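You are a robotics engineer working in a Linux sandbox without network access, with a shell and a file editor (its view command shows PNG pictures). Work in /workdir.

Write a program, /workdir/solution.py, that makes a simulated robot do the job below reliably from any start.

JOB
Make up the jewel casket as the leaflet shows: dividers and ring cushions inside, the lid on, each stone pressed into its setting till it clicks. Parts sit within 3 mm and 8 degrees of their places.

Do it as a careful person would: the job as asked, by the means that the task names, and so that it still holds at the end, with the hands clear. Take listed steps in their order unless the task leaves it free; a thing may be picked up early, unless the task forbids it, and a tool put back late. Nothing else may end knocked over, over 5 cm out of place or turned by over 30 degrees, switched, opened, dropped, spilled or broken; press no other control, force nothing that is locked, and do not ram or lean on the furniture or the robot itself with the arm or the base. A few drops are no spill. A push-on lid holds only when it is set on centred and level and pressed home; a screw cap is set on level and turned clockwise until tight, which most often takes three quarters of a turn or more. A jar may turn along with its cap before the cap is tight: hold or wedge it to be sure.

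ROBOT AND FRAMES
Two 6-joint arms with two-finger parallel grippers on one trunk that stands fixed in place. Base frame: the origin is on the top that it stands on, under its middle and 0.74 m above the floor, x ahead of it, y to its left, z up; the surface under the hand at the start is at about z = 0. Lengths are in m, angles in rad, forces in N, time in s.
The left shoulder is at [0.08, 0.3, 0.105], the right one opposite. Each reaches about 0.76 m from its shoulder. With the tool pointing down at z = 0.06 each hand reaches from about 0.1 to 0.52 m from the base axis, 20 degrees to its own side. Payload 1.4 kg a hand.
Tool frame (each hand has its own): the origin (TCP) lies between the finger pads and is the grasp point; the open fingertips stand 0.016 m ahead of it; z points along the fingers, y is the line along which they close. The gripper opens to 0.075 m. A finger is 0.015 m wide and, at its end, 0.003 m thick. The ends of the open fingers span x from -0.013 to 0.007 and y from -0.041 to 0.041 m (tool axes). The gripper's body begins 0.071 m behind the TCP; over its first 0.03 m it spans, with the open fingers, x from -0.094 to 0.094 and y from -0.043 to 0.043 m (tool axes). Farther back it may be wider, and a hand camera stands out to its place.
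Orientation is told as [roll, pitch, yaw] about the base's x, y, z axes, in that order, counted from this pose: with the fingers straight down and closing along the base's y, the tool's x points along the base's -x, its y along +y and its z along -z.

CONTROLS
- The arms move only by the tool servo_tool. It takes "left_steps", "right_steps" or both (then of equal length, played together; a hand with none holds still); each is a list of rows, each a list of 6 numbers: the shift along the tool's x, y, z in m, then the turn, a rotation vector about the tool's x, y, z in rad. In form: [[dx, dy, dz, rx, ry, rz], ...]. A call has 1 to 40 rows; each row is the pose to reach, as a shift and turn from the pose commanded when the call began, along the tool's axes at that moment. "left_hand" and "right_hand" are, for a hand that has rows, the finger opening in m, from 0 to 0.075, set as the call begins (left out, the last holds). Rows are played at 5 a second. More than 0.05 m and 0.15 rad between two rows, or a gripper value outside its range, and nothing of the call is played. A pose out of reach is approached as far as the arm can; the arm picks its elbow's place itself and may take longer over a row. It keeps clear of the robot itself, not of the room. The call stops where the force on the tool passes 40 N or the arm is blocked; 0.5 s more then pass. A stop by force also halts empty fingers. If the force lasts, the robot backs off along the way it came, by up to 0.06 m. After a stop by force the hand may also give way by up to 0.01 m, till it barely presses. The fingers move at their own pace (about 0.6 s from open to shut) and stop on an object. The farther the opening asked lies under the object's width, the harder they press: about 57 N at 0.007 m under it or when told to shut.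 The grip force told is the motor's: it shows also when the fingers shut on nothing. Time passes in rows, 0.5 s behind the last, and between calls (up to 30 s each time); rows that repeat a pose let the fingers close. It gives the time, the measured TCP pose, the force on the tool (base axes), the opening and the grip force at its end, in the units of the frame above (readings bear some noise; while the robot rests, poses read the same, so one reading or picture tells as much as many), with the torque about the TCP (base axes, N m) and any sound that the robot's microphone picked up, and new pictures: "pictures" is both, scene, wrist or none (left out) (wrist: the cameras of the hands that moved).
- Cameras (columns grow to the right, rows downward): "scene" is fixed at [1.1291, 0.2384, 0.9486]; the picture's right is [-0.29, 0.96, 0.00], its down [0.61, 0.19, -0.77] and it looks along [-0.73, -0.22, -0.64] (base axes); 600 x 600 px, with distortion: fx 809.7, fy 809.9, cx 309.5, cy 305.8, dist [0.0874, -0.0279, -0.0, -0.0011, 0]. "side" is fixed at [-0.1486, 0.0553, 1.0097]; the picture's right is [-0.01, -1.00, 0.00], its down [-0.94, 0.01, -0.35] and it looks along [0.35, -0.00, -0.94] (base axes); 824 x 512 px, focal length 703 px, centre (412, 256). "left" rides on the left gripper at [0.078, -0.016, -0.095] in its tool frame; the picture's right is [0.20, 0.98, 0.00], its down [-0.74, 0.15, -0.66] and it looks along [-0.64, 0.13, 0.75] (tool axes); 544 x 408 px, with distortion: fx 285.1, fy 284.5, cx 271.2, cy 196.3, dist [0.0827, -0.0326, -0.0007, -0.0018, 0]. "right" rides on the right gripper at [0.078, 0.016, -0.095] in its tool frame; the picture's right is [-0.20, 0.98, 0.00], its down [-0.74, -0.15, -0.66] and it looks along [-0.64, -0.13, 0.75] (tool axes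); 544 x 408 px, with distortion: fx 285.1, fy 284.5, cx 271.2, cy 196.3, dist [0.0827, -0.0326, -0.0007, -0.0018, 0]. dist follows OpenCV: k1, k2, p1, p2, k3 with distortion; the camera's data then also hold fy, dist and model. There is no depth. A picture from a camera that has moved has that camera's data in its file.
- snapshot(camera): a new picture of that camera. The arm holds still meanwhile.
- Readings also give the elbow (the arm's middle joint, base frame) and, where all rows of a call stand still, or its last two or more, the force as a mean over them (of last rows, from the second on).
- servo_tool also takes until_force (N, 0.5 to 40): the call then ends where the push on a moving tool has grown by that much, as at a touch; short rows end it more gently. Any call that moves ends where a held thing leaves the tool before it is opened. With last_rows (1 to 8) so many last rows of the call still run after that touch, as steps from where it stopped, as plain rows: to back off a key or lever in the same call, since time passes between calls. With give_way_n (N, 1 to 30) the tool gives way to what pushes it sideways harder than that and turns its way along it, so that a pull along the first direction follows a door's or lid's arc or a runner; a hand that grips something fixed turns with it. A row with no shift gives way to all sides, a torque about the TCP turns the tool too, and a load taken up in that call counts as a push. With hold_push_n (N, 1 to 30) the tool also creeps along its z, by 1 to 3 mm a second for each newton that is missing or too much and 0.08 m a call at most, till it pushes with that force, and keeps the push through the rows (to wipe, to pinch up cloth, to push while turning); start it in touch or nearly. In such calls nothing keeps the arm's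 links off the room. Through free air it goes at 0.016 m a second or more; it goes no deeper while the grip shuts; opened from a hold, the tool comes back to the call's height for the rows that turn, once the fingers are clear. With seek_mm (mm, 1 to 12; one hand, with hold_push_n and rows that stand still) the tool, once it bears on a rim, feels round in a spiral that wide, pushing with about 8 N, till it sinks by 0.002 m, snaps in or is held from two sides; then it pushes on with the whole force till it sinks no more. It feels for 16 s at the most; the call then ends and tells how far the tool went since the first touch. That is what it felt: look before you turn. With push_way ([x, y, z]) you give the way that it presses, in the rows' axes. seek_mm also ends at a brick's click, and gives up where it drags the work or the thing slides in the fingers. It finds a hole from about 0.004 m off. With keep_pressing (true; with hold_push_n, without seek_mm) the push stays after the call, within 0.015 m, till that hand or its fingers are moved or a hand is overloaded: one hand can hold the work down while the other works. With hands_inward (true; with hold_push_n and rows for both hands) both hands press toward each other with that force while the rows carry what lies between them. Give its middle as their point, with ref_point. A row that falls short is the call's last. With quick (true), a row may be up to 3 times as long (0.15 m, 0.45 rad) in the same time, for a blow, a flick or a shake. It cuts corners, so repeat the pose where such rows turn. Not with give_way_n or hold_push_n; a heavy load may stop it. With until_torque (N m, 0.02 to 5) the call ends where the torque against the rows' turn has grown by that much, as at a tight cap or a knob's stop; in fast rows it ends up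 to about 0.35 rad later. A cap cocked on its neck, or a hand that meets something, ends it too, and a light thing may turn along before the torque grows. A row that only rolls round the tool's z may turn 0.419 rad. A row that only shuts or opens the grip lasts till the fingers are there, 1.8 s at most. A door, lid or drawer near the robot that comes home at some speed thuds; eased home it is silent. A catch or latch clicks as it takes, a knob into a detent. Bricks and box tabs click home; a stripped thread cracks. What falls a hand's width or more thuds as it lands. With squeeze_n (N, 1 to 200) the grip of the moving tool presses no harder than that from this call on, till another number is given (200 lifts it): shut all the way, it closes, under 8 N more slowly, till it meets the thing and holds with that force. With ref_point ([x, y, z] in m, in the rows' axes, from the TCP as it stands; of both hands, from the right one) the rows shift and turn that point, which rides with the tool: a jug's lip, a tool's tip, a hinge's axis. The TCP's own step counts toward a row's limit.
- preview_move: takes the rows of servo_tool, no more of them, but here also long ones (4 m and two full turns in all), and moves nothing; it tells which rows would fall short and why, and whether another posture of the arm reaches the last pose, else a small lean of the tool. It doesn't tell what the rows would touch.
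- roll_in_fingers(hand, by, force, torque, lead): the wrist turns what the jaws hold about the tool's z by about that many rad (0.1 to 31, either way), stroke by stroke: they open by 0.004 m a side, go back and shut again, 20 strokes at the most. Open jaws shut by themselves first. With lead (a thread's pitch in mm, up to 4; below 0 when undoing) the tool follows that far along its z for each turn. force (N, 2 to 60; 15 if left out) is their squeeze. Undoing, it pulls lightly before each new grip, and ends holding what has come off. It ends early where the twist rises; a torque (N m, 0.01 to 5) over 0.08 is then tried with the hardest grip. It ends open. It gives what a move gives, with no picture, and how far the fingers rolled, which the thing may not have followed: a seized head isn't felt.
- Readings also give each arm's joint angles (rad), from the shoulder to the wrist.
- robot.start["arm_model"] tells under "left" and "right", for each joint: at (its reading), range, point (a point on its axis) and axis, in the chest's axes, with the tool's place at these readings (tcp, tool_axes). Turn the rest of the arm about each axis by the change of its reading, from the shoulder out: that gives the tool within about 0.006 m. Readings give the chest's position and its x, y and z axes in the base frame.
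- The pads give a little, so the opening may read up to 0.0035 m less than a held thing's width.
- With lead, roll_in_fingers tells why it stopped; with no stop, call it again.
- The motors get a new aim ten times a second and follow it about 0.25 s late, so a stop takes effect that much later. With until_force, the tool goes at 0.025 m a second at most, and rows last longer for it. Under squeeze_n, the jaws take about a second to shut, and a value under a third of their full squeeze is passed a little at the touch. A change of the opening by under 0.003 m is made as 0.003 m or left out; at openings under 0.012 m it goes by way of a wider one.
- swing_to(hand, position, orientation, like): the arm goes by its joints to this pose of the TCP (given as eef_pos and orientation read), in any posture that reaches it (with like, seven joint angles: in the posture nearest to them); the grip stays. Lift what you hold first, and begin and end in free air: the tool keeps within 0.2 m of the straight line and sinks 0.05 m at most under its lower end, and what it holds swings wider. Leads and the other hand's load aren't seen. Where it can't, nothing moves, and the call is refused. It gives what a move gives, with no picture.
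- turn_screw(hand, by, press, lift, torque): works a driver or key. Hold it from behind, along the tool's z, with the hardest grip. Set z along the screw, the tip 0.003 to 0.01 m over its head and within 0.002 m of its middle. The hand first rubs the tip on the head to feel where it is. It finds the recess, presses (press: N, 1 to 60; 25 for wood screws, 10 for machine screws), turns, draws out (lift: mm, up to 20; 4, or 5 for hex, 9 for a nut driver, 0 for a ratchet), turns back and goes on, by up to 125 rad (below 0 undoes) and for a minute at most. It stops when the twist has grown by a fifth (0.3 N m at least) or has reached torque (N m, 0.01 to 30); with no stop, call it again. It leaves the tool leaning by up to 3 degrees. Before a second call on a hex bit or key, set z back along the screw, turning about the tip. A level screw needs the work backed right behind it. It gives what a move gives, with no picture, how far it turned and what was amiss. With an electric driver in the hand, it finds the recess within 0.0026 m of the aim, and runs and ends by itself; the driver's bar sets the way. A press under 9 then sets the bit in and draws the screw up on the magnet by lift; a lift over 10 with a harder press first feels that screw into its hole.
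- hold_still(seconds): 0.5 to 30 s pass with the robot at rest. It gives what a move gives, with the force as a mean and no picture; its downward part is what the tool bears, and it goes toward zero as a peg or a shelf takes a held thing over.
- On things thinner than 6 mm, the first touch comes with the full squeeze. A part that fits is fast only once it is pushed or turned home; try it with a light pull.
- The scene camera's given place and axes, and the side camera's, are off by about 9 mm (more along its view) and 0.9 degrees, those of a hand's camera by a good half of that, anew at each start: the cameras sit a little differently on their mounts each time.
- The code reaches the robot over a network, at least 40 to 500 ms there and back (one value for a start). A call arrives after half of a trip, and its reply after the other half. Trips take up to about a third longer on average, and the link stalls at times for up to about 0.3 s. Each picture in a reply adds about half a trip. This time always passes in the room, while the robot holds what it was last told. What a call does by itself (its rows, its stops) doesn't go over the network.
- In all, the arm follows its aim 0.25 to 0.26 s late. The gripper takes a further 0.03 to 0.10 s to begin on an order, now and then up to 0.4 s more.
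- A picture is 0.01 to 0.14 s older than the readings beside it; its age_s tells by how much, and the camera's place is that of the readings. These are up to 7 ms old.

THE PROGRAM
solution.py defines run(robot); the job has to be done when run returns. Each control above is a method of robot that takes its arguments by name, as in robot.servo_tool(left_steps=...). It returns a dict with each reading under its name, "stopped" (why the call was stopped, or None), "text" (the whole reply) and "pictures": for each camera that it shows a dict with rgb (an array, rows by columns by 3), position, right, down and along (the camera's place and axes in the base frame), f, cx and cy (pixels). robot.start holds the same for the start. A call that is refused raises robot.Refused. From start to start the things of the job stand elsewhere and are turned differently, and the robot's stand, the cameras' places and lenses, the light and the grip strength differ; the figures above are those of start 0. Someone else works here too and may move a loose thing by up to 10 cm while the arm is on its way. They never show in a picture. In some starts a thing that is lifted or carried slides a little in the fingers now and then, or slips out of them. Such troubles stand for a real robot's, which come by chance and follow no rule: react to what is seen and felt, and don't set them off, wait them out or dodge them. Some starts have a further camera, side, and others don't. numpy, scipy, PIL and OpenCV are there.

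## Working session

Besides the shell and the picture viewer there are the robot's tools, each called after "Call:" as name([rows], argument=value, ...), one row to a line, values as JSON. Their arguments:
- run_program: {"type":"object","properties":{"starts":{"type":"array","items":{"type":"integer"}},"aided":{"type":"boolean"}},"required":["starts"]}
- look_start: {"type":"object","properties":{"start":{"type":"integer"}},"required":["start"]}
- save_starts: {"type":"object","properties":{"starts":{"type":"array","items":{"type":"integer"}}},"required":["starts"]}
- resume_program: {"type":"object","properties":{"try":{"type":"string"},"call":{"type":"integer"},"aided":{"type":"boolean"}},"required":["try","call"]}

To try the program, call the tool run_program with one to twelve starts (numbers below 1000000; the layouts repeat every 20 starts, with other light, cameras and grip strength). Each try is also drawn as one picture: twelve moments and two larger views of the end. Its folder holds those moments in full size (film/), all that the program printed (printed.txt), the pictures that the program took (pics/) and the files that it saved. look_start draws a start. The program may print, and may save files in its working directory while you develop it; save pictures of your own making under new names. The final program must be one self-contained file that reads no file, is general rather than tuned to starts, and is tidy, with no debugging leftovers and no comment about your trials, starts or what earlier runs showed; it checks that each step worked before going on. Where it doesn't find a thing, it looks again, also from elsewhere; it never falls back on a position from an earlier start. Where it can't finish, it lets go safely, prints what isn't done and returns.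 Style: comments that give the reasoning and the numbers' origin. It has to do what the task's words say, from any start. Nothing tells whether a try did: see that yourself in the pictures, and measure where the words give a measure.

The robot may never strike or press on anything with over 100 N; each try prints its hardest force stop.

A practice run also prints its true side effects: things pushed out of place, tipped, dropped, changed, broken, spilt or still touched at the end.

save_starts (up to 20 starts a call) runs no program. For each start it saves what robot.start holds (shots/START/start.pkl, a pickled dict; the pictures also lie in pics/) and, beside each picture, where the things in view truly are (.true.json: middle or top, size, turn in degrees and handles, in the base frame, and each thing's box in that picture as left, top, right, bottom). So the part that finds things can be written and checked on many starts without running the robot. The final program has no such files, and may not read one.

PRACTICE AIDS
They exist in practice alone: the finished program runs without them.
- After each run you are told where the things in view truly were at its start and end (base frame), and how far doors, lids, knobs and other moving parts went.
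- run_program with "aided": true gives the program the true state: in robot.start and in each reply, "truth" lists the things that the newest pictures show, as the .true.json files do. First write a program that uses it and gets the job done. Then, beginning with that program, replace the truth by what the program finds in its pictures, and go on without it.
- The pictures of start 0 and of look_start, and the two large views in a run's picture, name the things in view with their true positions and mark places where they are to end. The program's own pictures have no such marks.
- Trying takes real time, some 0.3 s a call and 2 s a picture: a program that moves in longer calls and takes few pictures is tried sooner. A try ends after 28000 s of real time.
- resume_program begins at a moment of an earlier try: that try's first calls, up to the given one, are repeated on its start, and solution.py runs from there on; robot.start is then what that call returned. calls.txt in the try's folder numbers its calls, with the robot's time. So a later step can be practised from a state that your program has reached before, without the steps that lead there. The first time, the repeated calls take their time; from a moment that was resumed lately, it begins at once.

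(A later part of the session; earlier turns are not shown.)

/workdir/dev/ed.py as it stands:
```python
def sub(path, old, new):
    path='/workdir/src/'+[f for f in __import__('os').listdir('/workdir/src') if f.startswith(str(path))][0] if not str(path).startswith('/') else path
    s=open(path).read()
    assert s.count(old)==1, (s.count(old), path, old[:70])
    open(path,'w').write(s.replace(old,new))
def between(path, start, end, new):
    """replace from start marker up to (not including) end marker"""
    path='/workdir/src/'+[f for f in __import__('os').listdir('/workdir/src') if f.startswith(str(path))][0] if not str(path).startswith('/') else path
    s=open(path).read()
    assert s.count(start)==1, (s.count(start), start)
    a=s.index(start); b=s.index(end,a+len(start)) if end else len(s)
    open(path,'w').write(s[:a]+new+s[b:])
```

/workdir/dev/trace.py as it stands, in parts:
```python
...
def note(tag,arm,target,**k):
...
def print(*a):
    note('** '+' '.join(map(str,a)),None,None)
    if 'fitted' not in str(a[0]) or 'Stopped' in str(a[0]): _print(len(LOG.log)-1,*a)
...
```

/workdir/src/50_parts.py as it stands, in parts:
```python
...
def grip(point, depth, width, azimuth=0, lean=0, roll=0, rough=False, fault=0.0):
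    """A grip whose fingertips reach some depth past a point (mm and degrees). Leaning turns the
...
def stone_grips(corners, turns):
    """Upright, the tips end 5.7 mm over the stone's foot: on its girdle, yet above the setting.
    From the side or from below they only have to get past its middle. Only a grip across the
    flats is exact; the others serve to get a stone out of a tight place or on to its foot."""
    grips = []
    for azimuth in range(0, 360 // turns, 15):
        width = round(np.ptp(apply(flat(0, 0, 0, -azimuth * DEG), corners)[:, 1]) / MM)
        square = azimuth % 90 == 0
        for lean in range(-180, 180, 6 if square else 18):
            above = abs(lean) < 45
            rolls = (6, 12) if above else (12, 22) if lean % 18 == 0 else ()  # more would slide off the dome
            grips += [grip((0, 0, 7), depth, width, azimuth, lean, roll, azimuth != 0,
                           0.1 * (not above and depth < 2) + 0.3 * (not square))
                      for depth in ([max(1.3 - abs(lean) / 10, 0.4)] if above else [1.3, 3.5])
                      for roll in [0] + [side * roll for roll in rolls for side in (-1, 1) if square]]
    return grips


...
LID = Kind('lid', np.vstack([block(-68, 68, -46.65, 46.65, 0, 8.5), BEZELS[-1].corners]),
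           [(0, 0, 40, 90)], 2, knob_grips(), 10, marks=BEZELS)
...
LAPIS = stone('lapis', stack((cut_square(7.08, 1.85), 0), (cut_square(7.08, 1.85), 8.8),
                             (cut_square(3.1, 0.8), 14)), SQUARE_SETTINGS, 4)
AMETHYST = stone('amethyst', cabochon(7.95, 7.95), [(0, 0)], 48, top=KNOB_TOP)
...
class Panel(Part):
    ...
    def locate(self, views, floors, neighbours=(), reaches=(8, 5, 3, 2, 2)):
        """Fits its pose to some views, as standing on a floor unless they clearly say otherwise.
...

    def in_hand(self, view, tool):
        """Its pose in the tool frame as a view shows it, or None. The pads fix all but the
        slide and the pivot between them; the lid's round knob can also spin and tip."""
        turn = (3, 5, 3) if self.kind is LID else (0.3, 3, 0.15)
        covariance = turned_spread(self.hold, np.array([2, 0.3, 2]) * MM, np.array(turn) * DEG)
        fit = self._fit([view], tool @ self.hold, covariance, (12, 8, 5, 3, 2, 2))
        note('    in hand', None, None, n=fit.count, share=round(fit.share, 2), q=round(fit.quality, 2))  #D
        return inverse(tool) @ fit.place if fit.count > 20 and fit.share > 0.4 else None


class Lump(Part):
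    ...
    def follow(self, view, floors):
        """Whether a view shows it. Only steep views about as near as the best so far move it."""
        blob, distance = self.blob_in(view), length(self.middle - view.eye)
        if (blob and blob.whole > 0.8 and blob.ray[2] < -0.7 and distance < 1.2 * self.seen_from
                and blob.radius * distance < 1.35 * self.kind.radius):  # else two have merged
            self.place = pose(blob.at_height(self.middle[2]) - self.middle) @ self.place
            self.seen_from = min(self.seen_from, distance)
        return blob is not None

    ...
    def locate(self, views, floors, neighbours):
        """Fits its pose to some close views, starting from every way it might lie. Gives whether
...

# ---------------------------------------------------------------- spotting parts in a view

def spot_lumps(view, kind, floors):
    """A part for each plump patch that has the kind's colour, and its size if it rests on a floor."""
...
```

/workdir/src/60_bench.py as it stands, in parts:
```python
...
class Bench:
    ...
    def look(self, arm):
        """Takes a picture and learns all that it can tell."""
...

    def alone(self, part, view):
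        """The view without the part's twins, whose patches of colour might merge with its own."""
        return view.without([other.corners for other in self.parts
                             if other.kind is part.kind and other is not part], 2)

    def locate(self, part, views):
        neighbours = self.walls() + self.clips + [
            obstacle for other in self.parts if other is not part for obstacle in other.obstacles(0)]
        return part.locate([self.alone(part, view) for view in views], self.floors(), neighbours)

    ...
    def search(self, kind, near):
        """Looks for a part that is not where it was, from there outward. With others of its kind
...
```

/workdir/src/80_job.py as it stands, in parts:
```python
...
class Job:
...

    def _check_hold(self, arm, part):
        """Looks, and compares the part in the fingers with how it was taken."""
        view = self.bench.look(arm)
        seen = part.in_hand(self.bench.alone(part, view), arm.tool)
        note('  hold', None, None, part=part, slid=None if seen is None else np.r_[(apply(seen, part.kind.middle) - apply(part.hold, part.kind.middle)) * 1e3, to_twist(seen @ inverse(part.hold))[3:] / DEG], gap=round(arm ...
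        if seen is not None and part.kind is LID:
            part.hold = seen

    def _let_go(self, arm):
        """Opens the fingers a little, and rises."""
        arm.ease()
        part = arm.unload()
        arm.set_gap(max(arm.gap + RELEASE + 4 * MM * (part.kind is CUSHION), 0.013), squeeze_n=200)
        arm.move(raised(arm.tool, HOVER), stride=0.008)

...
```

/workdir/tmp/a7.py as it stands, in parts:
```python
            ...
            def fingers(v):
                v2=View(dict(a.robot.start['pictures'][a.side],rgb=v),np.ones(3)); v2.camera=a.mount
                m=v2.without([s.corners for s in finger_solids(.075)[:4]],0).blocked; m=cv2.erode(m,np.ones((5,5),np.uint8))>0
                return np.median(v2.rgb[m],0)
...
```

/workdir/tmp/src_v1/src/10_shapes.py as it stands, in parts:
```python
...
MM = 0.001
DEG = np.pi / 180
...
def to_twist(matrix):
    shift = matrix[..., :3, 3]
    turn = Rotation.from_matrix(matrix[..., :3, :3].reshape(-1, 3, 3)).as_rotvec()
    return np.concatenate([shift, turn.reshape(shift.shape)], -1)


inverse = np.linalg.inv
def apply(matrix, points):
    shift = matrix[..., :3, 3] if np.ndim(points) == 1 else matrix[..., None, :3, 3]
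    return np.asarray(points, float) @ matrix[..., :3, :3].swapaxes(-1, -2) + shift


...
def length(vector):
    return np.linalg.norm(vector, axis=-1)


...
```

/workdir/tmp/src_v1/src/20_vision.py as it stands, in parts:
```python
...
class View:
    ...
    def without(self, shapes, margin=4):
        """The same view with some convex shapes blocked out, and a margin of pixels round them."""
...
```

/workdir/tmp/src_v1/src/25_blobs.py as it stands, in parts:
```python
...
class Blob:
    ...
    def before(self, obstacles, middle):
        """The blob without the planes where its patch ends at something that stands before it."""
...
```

View /workdir/tmp/m.png

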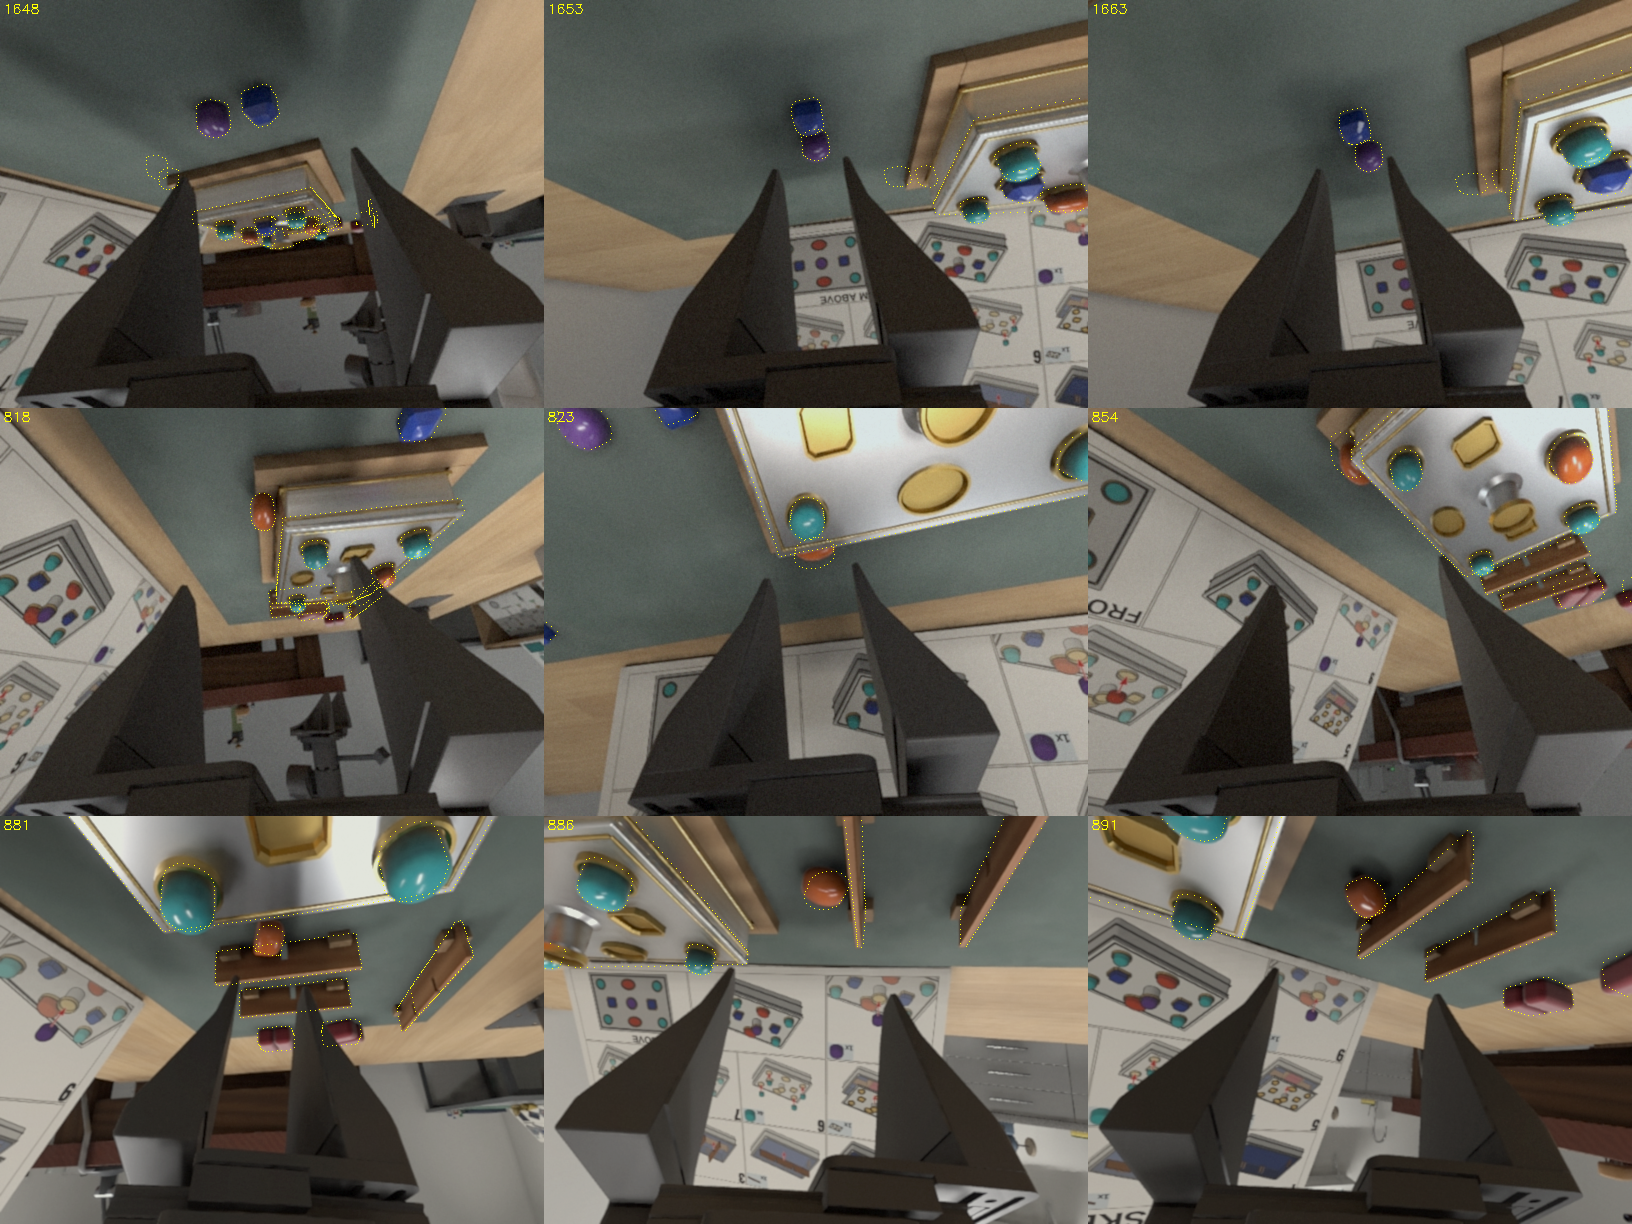

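```bash
cd /workdir; python3 - <<'E'
import sys; sys.path.insert(0,'dev')
from ed import *
between('60','    def alone(self, part, view):','    def locate(self, part, views):','''    def alone(self, part, view):
        """The view without the parts whose patches of colour might merge with a part's own."""
        alike = [part.kind] + [AMETHYST] * (part.kind is LAPIS)
        return view.without([other.corners for other in self.parts
                             if other.kind in alike and other is not part], 2)

''')
sub('50','''        if (blob and blob.whole > 0.8 and blob.ray[2] < -0.7 and distance < 1.2 * self.seen_from
                and blob.radius * distance < 1.35 * self.kind.radius):  # else two have merged''',
'''        if (blob and blob.ray[2] < -0.7 and distance < 1.2 * self.seen_from
                and blob.before(floors, self.middle).whole > 0.8
                and blob.radius * distance < 1.35 * self.kind.radius):  # else two have merged''')
between('50','''
    def in_hand(self, view, tool):
        """Its pose in the tool frame as a view shows it, or None."""
        blob''','''

# ---------------------------------------------------------------- spotting''','')
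sub('50','''        square = azimuth % 90 == 0
''','''        square = azimuth % 90 == 0
        grips += [grip((0, 0, 7), 3.5, 14, azimuth, roll=roll) for roll in (-90, 90)]  # foot to top
''')
between('80','    def _check_hold(self, arm, part):','    def _let_go(','''    def _check_hold(self, arm, part):
        """Looks, and follows a part that has slid in the fingers. The lid always swings a little
        on its knob; for a divider, the view is only good to 2 mm. Stones and cushions show too
        little of themselves between the fingers: if they have slid, they miss their seat."""
        view = self.bench.look(arm)
        seen = part.in_hand(view, arm.tool) if isinstance(part, Panel) else None
        note('  hold', None, None, part=part, slid=None if seen is None else np.r_[(apply(seen, part.kind.middle) - apply(part.hold, part.kind.middle)) * 1e3, to_twist(seen @ inverse(part.hold))[3:] / DEG], gap=round(arm.gap * 1e3, 1))  #D
        if seen is not None and (part.kind is LID or length(
                apply(seen, part.kind.corners) - apply(part.hold, part.kind.corners)).max() > 3 * MM):
            part.hold = seen

''')
E
grep -n "turned_spread" src/*; sed -n '/^class Lump/,/^def spot_lumps/p' src/50_parts.py | tail -22; python3 - <<'E'
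import glob,re,numpy as np
# how often would the divider rule have fired on past runs?
n=k=0
for f in glob.glob('/workdir/runs/0[234]*/trace.txt'):
    kind=''
    for l in open(f):
        if l[5:].startswith('take'): kind=l.split('kind=')[1].split(' at')[0]
        if l[5:].startswith('  hold') and 'divider' in kind and 'slid=[' in l:
            s=np.array(re.search(r'slid=\[(.*?)\]',l)[1].split(),float); h=63.5 if 'long' in kind else 41.5
            m=np.hypot(abs(s[0])+11*abs(s[4])/57,abs(s[2])+h*abs(s[4])/57); n+=1
            if m>2.6: k+=1; print(f.split('/')[3],l[:130].strip(),round(m,1))
print(n,k)
E
```

```text
src/50_parts.py:123:def turned_spread(frame, shift, turn):
src/50_parts.py:214:        covariance = turned_spread(self.hold, np.array([2, 0.3, 2]) * MM, np.array(turn) * DEG)
                            + [0])
        middles = [middle] if len(blobs) > 1 else [blobs[0].at_height(height + kind.middle[2])
                                                   for height in heights]
        fits = [fit_blobs(kind.corners, blobs, self._guesses(middles, tilts), spread(5 * MM, turn), heights)
                for tilts, turn in ((kind.rests, (0.002, 0.002, 0.5)), (np.array([30, 140]) * DEG, 0.4))]
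        places, costs = (np.concatenate(column) for column in zip(*fits))
        costs += self._unlikeliness(places, floors, neighbours)
        costs -= [15 * sum(self._bare_foot(place, blob) for blob in blobs) for place in places]
        place = places[costs.argmin()]
        rival = costs[places[:, :3, 2] @ place[:3, 2] < np.cos(25 * DEG)].min()
        note('    locate', None, None, kind=self.kind.name, planes=[len(b.normals) for b in blobs], cost=round(costs.min()), margin=round(rival - costs.min()), tilt=round(tilt_of(place) / DEG))  #D
        if costs.min() > 3 * sum(len(blob.normals) for blob in blobs) + 20:
            return False
        if kind.round and tilt_of(place) > 5 * DEG:  # lets its y, where the pads go, lie level
            place = place @ flat(0, 0, 0, np.arctan2(place[2, 1], place[2, 0]))
        self.place, self.sure = place, rival > costs.min() + 15
        return True


# ---------------------------------------------------------------- spotting parts in a view

def spot_lumps(view, kind, floors):
023_start41 144   hold est[  1.8 -24.1  87.6] y-179 t0 true[  2 -24  89] y1 t1 slid=[-0.7  0.3 -2.5 -0.4  0.2  0.0] gap=2.4 2.7
023_start41 147   hold est[  0.7 -24.1  68.5] y-180 t0 true[  1 -24  70] y0 t1 slid=[-0.7  0.3 -2.4 -0.4  0.4  0.0] gap=2.4 2.8
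034_start25 159   hold est[ -1.2 -23.3  87.3] y-180 t0 true[ -2 -24  87] y0 t1 slid=[ 1.6  0.3 -2.0 -0.4  0.3  0.0] gap=2.2 2.8
034_start25 162   hold est[  0.7 -22.7  68.8] y-180 t0 true[  0 -23  69] y0 t1 slid=[ 1.5  0.4 -2.0 -0.4  0.2  0.0] gap=2.2 2.6
039_start221 131   hold est[  9.9 134.9  23.1] y-180 t0 true[ 10 135  25] y0 t0 slid=[-0.3 -0.3 -1.7 -0.2 -1.2  0.0] gap=2.4 2.6
039_start221 137   hold est[ -0.2 -22.6  87.0] y-180 t0 true[  0 -23  89] y0 t0 slid=[ 0.1 -0.0 -2.3 -0.3  0.6  0.0] gap=2.4 2.7
039_start221 140   hold est[  1.0 -23.2  69.6] y-180 t0 true[  1 -23  72] y0 t0 slid=[ 0.1 -0.0 -2.1 -0.2  0.7  0.0] gap=2.4 2.6
022_start56 430   hold est[  0.6 -23.9  67.0] y180 t0 true[  0 -25  68] y0 t0 slid=[ 1.0  0.2 -1.7 -0.3  0.9  0.0] gap=2.2 2.6
430 8
```

```bash
cd /workdir; ls; cat dev/build.sh; wc -l src/*
```

```text
__pycache__
dev
pics
runs
shots
solution.py
src
start0
tmp
#!/bin/bash
# usage: build.sh [dev tail file]; none -> final
cd /workdir
if [ -z "$1" ]; then cat src/[0-9]*.py | grep -v '  #D$' > solution.py; else cat src/[0-9]*.py dev/trace.py dev/$1.py > solution.py; fi
python3 -m py_compile solution.py && wc -l solution.py
   273 src/10_shapes.py
   297 src/20_vision.py
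   150 src/25_blobs.py
   193 src/30_model.py
   376 src/40_arm.py
   370 src/50_parts.py
   325 src/60_bench.py
   214 src/70_planner.py
   368 src/80_job.py
  2566 total
```

```bash
cd /workdir; cat dev/x10.py; bash dev/build.sh x10; cat src/80_job.py
```

```text
# lid and stones only; every stone is first dropped beside the casket's wall
def experiment(robot):
    global KIT
    KIT=[LID]+STONES
    rng=np.random.default_rng(int(abs(robot.start['right_eef_pos'][0])*1e6))
    put_in=Job._put_in; done=set()
    def faulty(s,arm,part,put):
        key=(part.kind.name,len(s.bench.free_seats(part.kind)))
        if part.kind in STONES and key not in done:
            done.add(key); out=rng.uniform(8,13); u=rng.uniform(-1,1); side=rng.choice([-1,1])
            xy=np.array((side*(47+out),u*65) if rng.random()<.5 else (u*45,side*(69+out)))*MM
            tool=put.tool.copy(); tool[:3,3]=np.r_[xy,.082]
            s.bench.go(arm,tool); arm.set_gap(arm.load_gap+.008,squeeze_n=200)
            print('drop',part.kind.name,np.round(xy*1e3)); arm.unload(); raise Slip('dropped (fitted)')
        return put_in(s,arm,part,put)
    Job._put_in=faulty
    _run(robot)
2630 solution.py


# ---------------------------------------------------------------- the job

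ATTEMPTS = 12  # for each part; finding a dropped one again can take several
WEDGED = 0.5 * MM  # a top that is felt this much too high is not yet down
ALL_ROUND = [np.r_[way, 0] for radius in (1.2, 2.5) for way in oval(radius, radius, 8)[[0, 4, 2, 6, 1, 5, 3, 7]] * MM]


class Job:
    """Fits the parts one by one. Each is taken, brought to its seat, put in and checked."""

    def __init__(self, robot):
        self.bench = Bench(robot)
        self.planner = Planner(self.bench)
        self.last = None  # the part that was last worked on
        self.source = None  # the tool's pose when it was taken
        self.shunned = []

    def make_up(self):
        self.bench.survey()
        for kind in KIT:
            while self.bench.free_seats(kind):
                self._fit_one(kind)

    def _fit_one(self, kind):
        self.shunned, failures, stops = [], 0, 0
        while failures < ATTEMPTS and stops < ATTEMPTS:
            try:
                if failures:
                    self.free_hands()
                arm, part, direct = self._take(kind)
                if direct and self._bring_home(arm, part):
                    print(f'{kind.name}: fitted')
                    return
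                stops += 1
                self._set_down(arm, part)
            except Trouble as trouble:
                print(f'{kind.name}: {trouble}')
                if isinstance(trouble, Slip):
                    self.bench.land(self.last)
                failures += 1
        raise Trouble(f'the {kind.name} could not be fitted')

    # ------------------------------------------------------------ taking a part

    def _next_part(self, kind):
        near = np.zeros(3) if self.last is None else self.last.middle
        if self.bench.missing(kind):
            self.bench.search(kind, near)
        return min(self.bench.loose(kind), key=lambda part: part.doubts + length(part.middle - near))

    def _take(self, kind):
        """Looks at a part from the side and then from over the grip, until the grip that is best
        for what the views show is the one that the hand is over. Then takes it. If two views leave
        it unsure which way up the part lies, a third comes from yet another side."""
        bench, views, eyes, sightings = self.bench, [], [], 0
        part = self.last = self._next_part(kind)
        note('take', None, None, kind=kind.name, at=part.middle * 1e3)  #D
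        prospects = self.planner.prospects(part)
        arm = min(bench.arms, key=lambda arm: length(arm.foot - part.middle))
        for _ in range(9):
            pick = self.planner.pick(part, prospects, shunned=self.shunned)
            settled, planned = sightings > (1 if part.sure else 3), []
            if pick:
                arm, over = pick.arm, raised(pick.tool, HOVER)
                note('  pick', arm, over, score=round(pick.score, 2), lean=round(pick.lean / DEG), gap=pick.gap * 1e3, part=part)  #D
                if settled and self._is_over(pick):
                    self.shunned.append(pick)
                    return arm, part, self._grasp(pick, part) and pick.direct
                planned = [apply(over, arm.mount[:3, 3])]
            if pick and (settled or sightings % 2):
                self.shunned.append(pick)
                bench.go(arm, over, gap=pick.gap)
                if self._is_over(pick):
                    self.shunned.pop()
            else:
                bench.go(arm, self.planner.side_view(arm, part, eyes + planned), gap=WIDE_OPEN)
            view = bench.look(arm)
            eyes.append(view.eye)
            if part not in bench.parts:
                raise Trouble('it is no longer where it was')
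            # Views from one place share their errors, so only the newest of them counts.
            newest = [old for old in views[-3:] if length(old.eye - view.eye) > 0.03] + [view]
            sightings += 1
            if bench.locate(part, newest):
                views = newest
            elif views and part.share_in_sight(view, bench.obstacles(part)) < 0.5:
                part.sure = False  # something stands before it, so views from the side have to do
            else:
                views = [view] if bench.locate(part, [view]) else []
                sightings = len(views)
        part.doubts += 1
        raise Trouble('no sure grip was found')

    @staticmethod
    def _is_over(pick):
        """Whether the hand is near enough for its calibration to hold all the way to the grip."""
        arm, over = pick.arm, raised(pick.tool, HOVER)
        return (length(over[:3, 3] - arm.tool[:3, 3]) < 12 * MM
                and angle_between(over, arm.tool) < 25 * DEG and abs(arm.gap - pick.gap) < 2.5 * MM)

    def _grasp(self, pick, part):
        """Closes the fingers on a part and lifts it. Gives whether it lies flat between them."""
        arm = pick.arm
        tolerance = np.array([1.5, 3, 1] if part.kind in STONES else [2.5, 4, 1.5]) * MM
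        for height in (11, 7, 7, 7):  # the arm may overshoot, and can only go down exactly
            arm.move(raised(pick.tool, height * MM), stride=0.01)
            left = arm.lower(pick.tool)
            if left > 3 * MM:
                raise Trouble('the fingers came down on something')
            goal = apply(raised(pick.tool, max(left, 0)), (0, 0, 0))  # so little short will do
            if (np.abs(apply(inverse(arm.tool), goal)) < tolerance).all():
                break
        if left > MM:
            arm.ease()
        arm.set_gap(0, squeeze_n=part.kind.squeeze)
        note('  closed', arm, pick.tool, gap=round(arm.gap * 1e3, 1), width=pick.width * 1e3)  #D
        if not 0.4 * pick.width < arm.gap < pick.width + 3 * MM:
            found = 'something wider' if arm.gap > pick.width else 'nothing'
            arm.set_gap(pick.gap, squeeze_n=200)
            raise Trouble(f'the fingers closed on {found}')
        # Closing centres the part between the pads; along them, it stays where it lay.
        offset = to_twist(inverse(arm.tool) @ pick.tool) * (1, 0, 1, 0, 1, 0)
        arm.load, arm.load_gap = part, arm.gap
        part.hold = from_twist(offset) @ inverse(pick.tool) @ part.place
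        self.source = arm.tool
        self._check_hold(arm, part)  #D
        arm.move(raised(arm.tool, 20 * MM), stride=0.006)
        return arm.gap < pick.width + 0.5 * MM

    def _check_hold(self, arm, part):
        """Looks, and follows a part that has slid in the fingers. The lid always swings a little
        on its knob; for a divider, the view is only good to 2 mm. Stones and cushions show too
        little of themselves between the fingers: if they have slid, they miss their seat."""
        view = self.bench.look(arm)
        seen = part.in_hand(view, arm.tool) if isinstance(part, Panel) else None
        note('  hold', None, None, part=part, slid=None if seen is None else np.r_[(apply(seen, part.kind.middle) - apply(part.hold, part.kind.middle)) * 1e3, to_twist(seen @ inverse(part.hold))[3:] / DEG], gap=round(arm.gap * 1e3, 1))  #D
        if seen is not None and (part.kind is LID or length(
                apply(seen, part.kind.corners) - apply(part.hold, part.kind.corners)).max() > 3 * MM):
            part.hold = seen

    def _let_go(self, arm):
        """Opens the fingers a little, and rises."""
        arm.ease()
        part = arm.unload()
        arm.set_gap(max(arm.gap + RELEASE + 4 * MM * (part.kind is CUSHION), 0.013), squeeze_n=200)
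        arm.move(raised(arm.tool, HOVER), stride=0.008)

    def _set_down(self, arm, part):
        """Sets a part on a free place of the mat, to be taken anew; failing that, where it was."""
        for _ in range(3):
            tool = self.planner.stop(arm, part)
            on_mat = tool is not None
            tool = tool if on_mat else self.source
            note('set down', arm, tool, tilt=round(tilt_of(tool @ part.hold) / DEG), on_mat=on_mat)  #D
            self.bench.go(arm, raised(tool, HOVER))
            self._check_hold(arm, part)
            others = [thing for other in self.bench.parts if other is not part for thing in other.obstacles()]
            if clearance(tool @ part.hold, part.kind.corners, others) > 2 * MM:
                break
        if on_mat:
            tool = raised(tool, MAT_TOP - apply(tool @ part.hold, part.kind.corners)[:, 2].min())
        arm.move(raised(tool, 9 * MM), stride=0.01)
        arm.lower(raised(tool, -MM))
        self._let_go(arm)
        if on_mat and tilt_of(part.place) < 40 * DEG:
            part.place = level(part.place, MAT_TOP)
        self.shunned = []
        self.bench.look(arm)

    def free_hands(self):
        """After trouble: gets rid of what is held without dropping it, and rises."""
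        for arm in sorted(self.bench.arms, key=lambda arm: arm.load is None):
            arm.ease()
            if arm.load is not None:
                arm.rise()
                self._set_down(arm, arm.load)
            if arm.gap < 0.013:
                arm.set_gap(0.013, squeeze_n=200)
            arm.rise()

    # ------------------------------------------------------------ putting a part in

    def _bring_home(self, arm, part):
        """Puts the held part into a seat, unless it needs another grip. Gives whether it did.
        A divider is tried more often, since it stands poorly outside its clips."""
        for _ in range(5 if part.kind in DIVIDERS else 2):
            put = self.planner.put(arm, part)
            if put is None:
                break
            seat = self.bench.seat_pose(part.kind, put.seat) @ put.turn
            try:
                self._put_in(arm, part, put)
                self._let_go(arm)
            except Trouble as trouble:
                # Only a stone bounces away if it is lost right over its seat; the others may fall in.
                near = part.kind not in STONES and length((part.place - seat)[:2, 3]) < 8 * MM
                if arm.load is None and not near:
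                    raise
                print(f'{part.kind.name}: {trouble}')
                arm.ease()
                arm.rise()
            if arm.load is None:
                self._confirm(arm, part, put)
                return True
        return False

    def _put_in(self, arm, part, put):
        kind, bench = part.kind, self.bench

        def tool_at(height, along=0.0, pitch=0.0):
            """The tool's pose with the part this far from its seat, by the newest view."""
            return (bench.seat_pose(kind, put.seat) @ put.turn
                    @ pose((along, 0, height), (0, pitch, 0)) @ inverse(part.hold))

        note('put', arm, put.tool, seat=put.seat)  #D
        drop = release_height(kind, part.hold)
        start = kind.lead + drop
        bench.go(arm, tool_at(start + 0.025))
        self._check_hold(arm, part)
        arm.move(tool_at(start + 9 * MM), stride=0.008)
        self._check_hold(arm, part)
        if kind in DIVIDERS:
            self._slot_divider(arm, part, tool_at)
        elif kind is CUSHION:
            if arm.lower(tool_at(drop), ALL_ROUND) > 3 * MM:
                raise Trouble('it does not go in between the dividers')
        elif kind is LID:
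            if arm.lower(tool_at(0), ALL_ROUND) > 2 * MM:
                raise Trouble('it does not go into the rim')
            for force in (6, 12, 12, 6):
                arm.creep(tool_at(0), force)
        else:
            arm.heard = ''
            arm.lower(tool_at(1.5 * MM))  # the mouth of the setting holds it 1.8 mm over its seat
            self._press_till_click(arm, tool_at(0), 23)
        note('  in', arm, tool_at(0))  #D

    def _slot_divider(self, arm, part, tool_at):
        """The divider is only 1 mm shorter than the casket, and the rim has no chamfer. So one end
        dips in first and is pushed to its wall; then the other end is sure to clear the rim.
        Further down, the ends find their slots between the ribs, again one after the other.
        Heights are counted from the seat: the rim is 30 mm over it, and the ribs 21.7 mm."""
        dip = 3.5 * MM / part.kind.size[0]
        end = max((1, -1), key=lambda end: arm.reach(tool_at(33 * MM, 0, end * dip)[None])[1][0])
        across = tool_at(0)[:3, 1]
        feel = [across * shift * MM for shift in (1.2, -1.2, 2.4, -2.4)]
        left = arm.lower(tool_at(29.5 * MM, -2.5 * MM * end, end * dip))
        if left > 1.5 * MM:
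            raise Trouble('it does not clear the rim')
        for along, height in ((0, 29.5), (2, 29), (3.5, 28.7), (3.5, 28.4)):
            arm.creep(tool_at(height * MM + min(left, 0), along * MM * end, end * dip))
            note('      wall', arm, tool_at(29 * MM, 0, end * dip))  #D
        arm.lower(tool_at(27.5 * MM, 2 * MM * end, end * dip))  # lest that end rise over the rim
        if arm.lower(tool_at(25.5 * MM, 2 * MM * end, end * dip / 4)) > 1.5 * MM:
            raise Trouble('it does not clear the rim')
        # With that end at its wall, the divider is half a millimetre off the middle.
        shift = (inverse(tool_at(0) @ part.hold) @ arm.tool @ part.hold)[0, 3] - 0.5 * MM * end
        part.hold = part.hold @ pose((-shift, 0, 0))
        arm.ease()
        self.bench.look(arm)
        for _ in range(2):  # the wall may have dragged it off the line of its slots
            arm.creep(tool_at(25 * MM, 0, end * dip / 4))
        for height, pitch, push in ((20.5, end * dip * 0.6, 1), (16, 0, 1), (0, 0, 3)):
            if arm.lower(tool_at(height * MM, 0, pitch), feel, push) > 2 * MM:
                raise Trouble('it does not go into its slots')

    @staticmethod
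    def _press_till_click(arm, goal, most):
        """Presses harder and harder, in steps of 5 N. The robot itself stops at 40 N."""
        for force in range(3, most + 1, 5):
            if not arm.clicked:
                arm.creep(goal, force, RUBBING_LAG if force < 5 else MOST_LAG)
                note('      press', arm, goal, force=force, heard=arm.heard)  #D
        if not arm.clicked: note('  no click', arm, goal)  #D

    # ------------------------------------------------------------ checking a part

    def _confirm(self, arm, part, put):
        """Counts a part as fitted once touch, sight or sound shows it in its seat."""
        seat = self.bench.seat_pose(part.kind, put.seat) @ put.turn
        if part.kind is LID:
            self._confirm_lid(arm, part, seat)
        elif part.kind in STONES:
            self._confirm_stone(arm, part, put.seat)
        else:
            self._confirm_inset(arm, part, seat)
        part.seat = put.seat

    def _confirm_inset(self, arm, part, seat):
        """A divider or a cushion is home when its top is felt at the right height. One that has
        wedged on its way down is pushed, and felt anew."""
        for force in (10, 18, 25, 0):
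            part.place = seat
            excess = self._press_top(arm, part, force)
            if excess < WEDGED:
                break
        if not -4 * MM < excess < 1.5 * MM:
            raise Trouble(f'its top is {excess / MM:.0f} mm off')
        part.place = seat

    def _confirm_lid(self, arm, part, seat):
        part.place = seat
        if not part.locate([self.bench.look(arm)], [box(seat, 1, 1, -1, 0)]):
            raise Trouble('it is not to be seen on the casket')
        note('  lid', None, None, off=to_twist(inverse(seat) @ part.place) * np.r_[[1e3] * 3, [1 / DEG] * 3])  #D
        if length(part.place[:3, 3] - seat[:3, 3]) > 2.5 * MM or angle_between(part.place, seat) > 2 * DEG:
            raise Trouble('it does not sit in the rim')
        self.bench.lid = part

    def _confirm_stone(self, arm, part, seat):
        """Only the click counts: a stone that is upside down lies just as deep. If the fingertips
        met the bezel first, it has not clicked yet, or has popped out again, and is pressed on its top."""
        bench = self.bench
        for presses_left in (2, 1, 0):
            part.seat, part.place = seat, bench.seat_pose(part.kind, seat)
            blob = part.blob_in(bench.alone(part, bench.look(arm)))
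            note('  done', None, None, part=part, miss=blob and round(blob.miss(part.middle) * 1e3, 1))  #D
            if blob and arm.clicked:
                return
            part.seat = None
            # A finger that hides some of the patch shifts its middle.
            if not (presses_left and blob and blob.miss(part.middle) < (3 + 6 * (1 - blob.whole)) * MM):
                break
            self._press_top(arm, part, 33)
        part.perched = blob is not None
        raise Trouble('it has not clicked into its setting')

    def _press_top(self, arm, part, force):
        """Feels for a part's top with the fingertips and, if need be, presses it with up to some
        force. Gives how much higher than due the top was; the arm's flex makes that read 1 to
        2 mm low."""
        gap = 0.016 if part.kind is CUSHION else 0.0
        tool = self.planner.touch(arm, part, gap)
        arm.move(raised(tool, HOVER), stride=0.01, gap=gap)
        self.bench.look(arm)
        arm.move(raised(tool, 9 * MM), stride=0.01)
        arm.lower(raised(tool, -5 * MM), push=3)
        excess = arm.tool[2, 3] - tool[2, 3]
        note('  touch', arm, tool, across=round(abs(tool[:3, 1] @ part.place[:3, 0]), 2), excess=round(excess * 1e3, 1))  #D
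        if part.kind in STONES:
            self._press_till_click(arm, tool, force)
        elif excess >= WEDGED:
            for share in (0.4, 0.7, 1, 1):
                arm.creep(tool, share * force)
                note('      push', arm, tool, force=share * force)  #D
        arm.ease()
        arm.move(raised(arm.tool, HOVER), stride=0.01)
        return excess

    def undone(self):
        return [f'{len(self.bench.free_seats(kind))} x {kind.name}'
                for kind in KIT if self.bench.free_seats(kind)]


def run(robot):
    job = Job(robot)
    try:
        job.make_up()
    except (Trouble, robot.Refused) as trouble:
        print(f'Stopped, because {trouble}. Not fitted: {", ".join(job.undone())}.')
    try:
        job.free_hands()
        for arm in job.bench.arms:
            job.bench.park(arm)
    except (Trouble, robot.Refused) as trouble:
        print(f'The hands could not withdraw fully, because {trouble}.')
```

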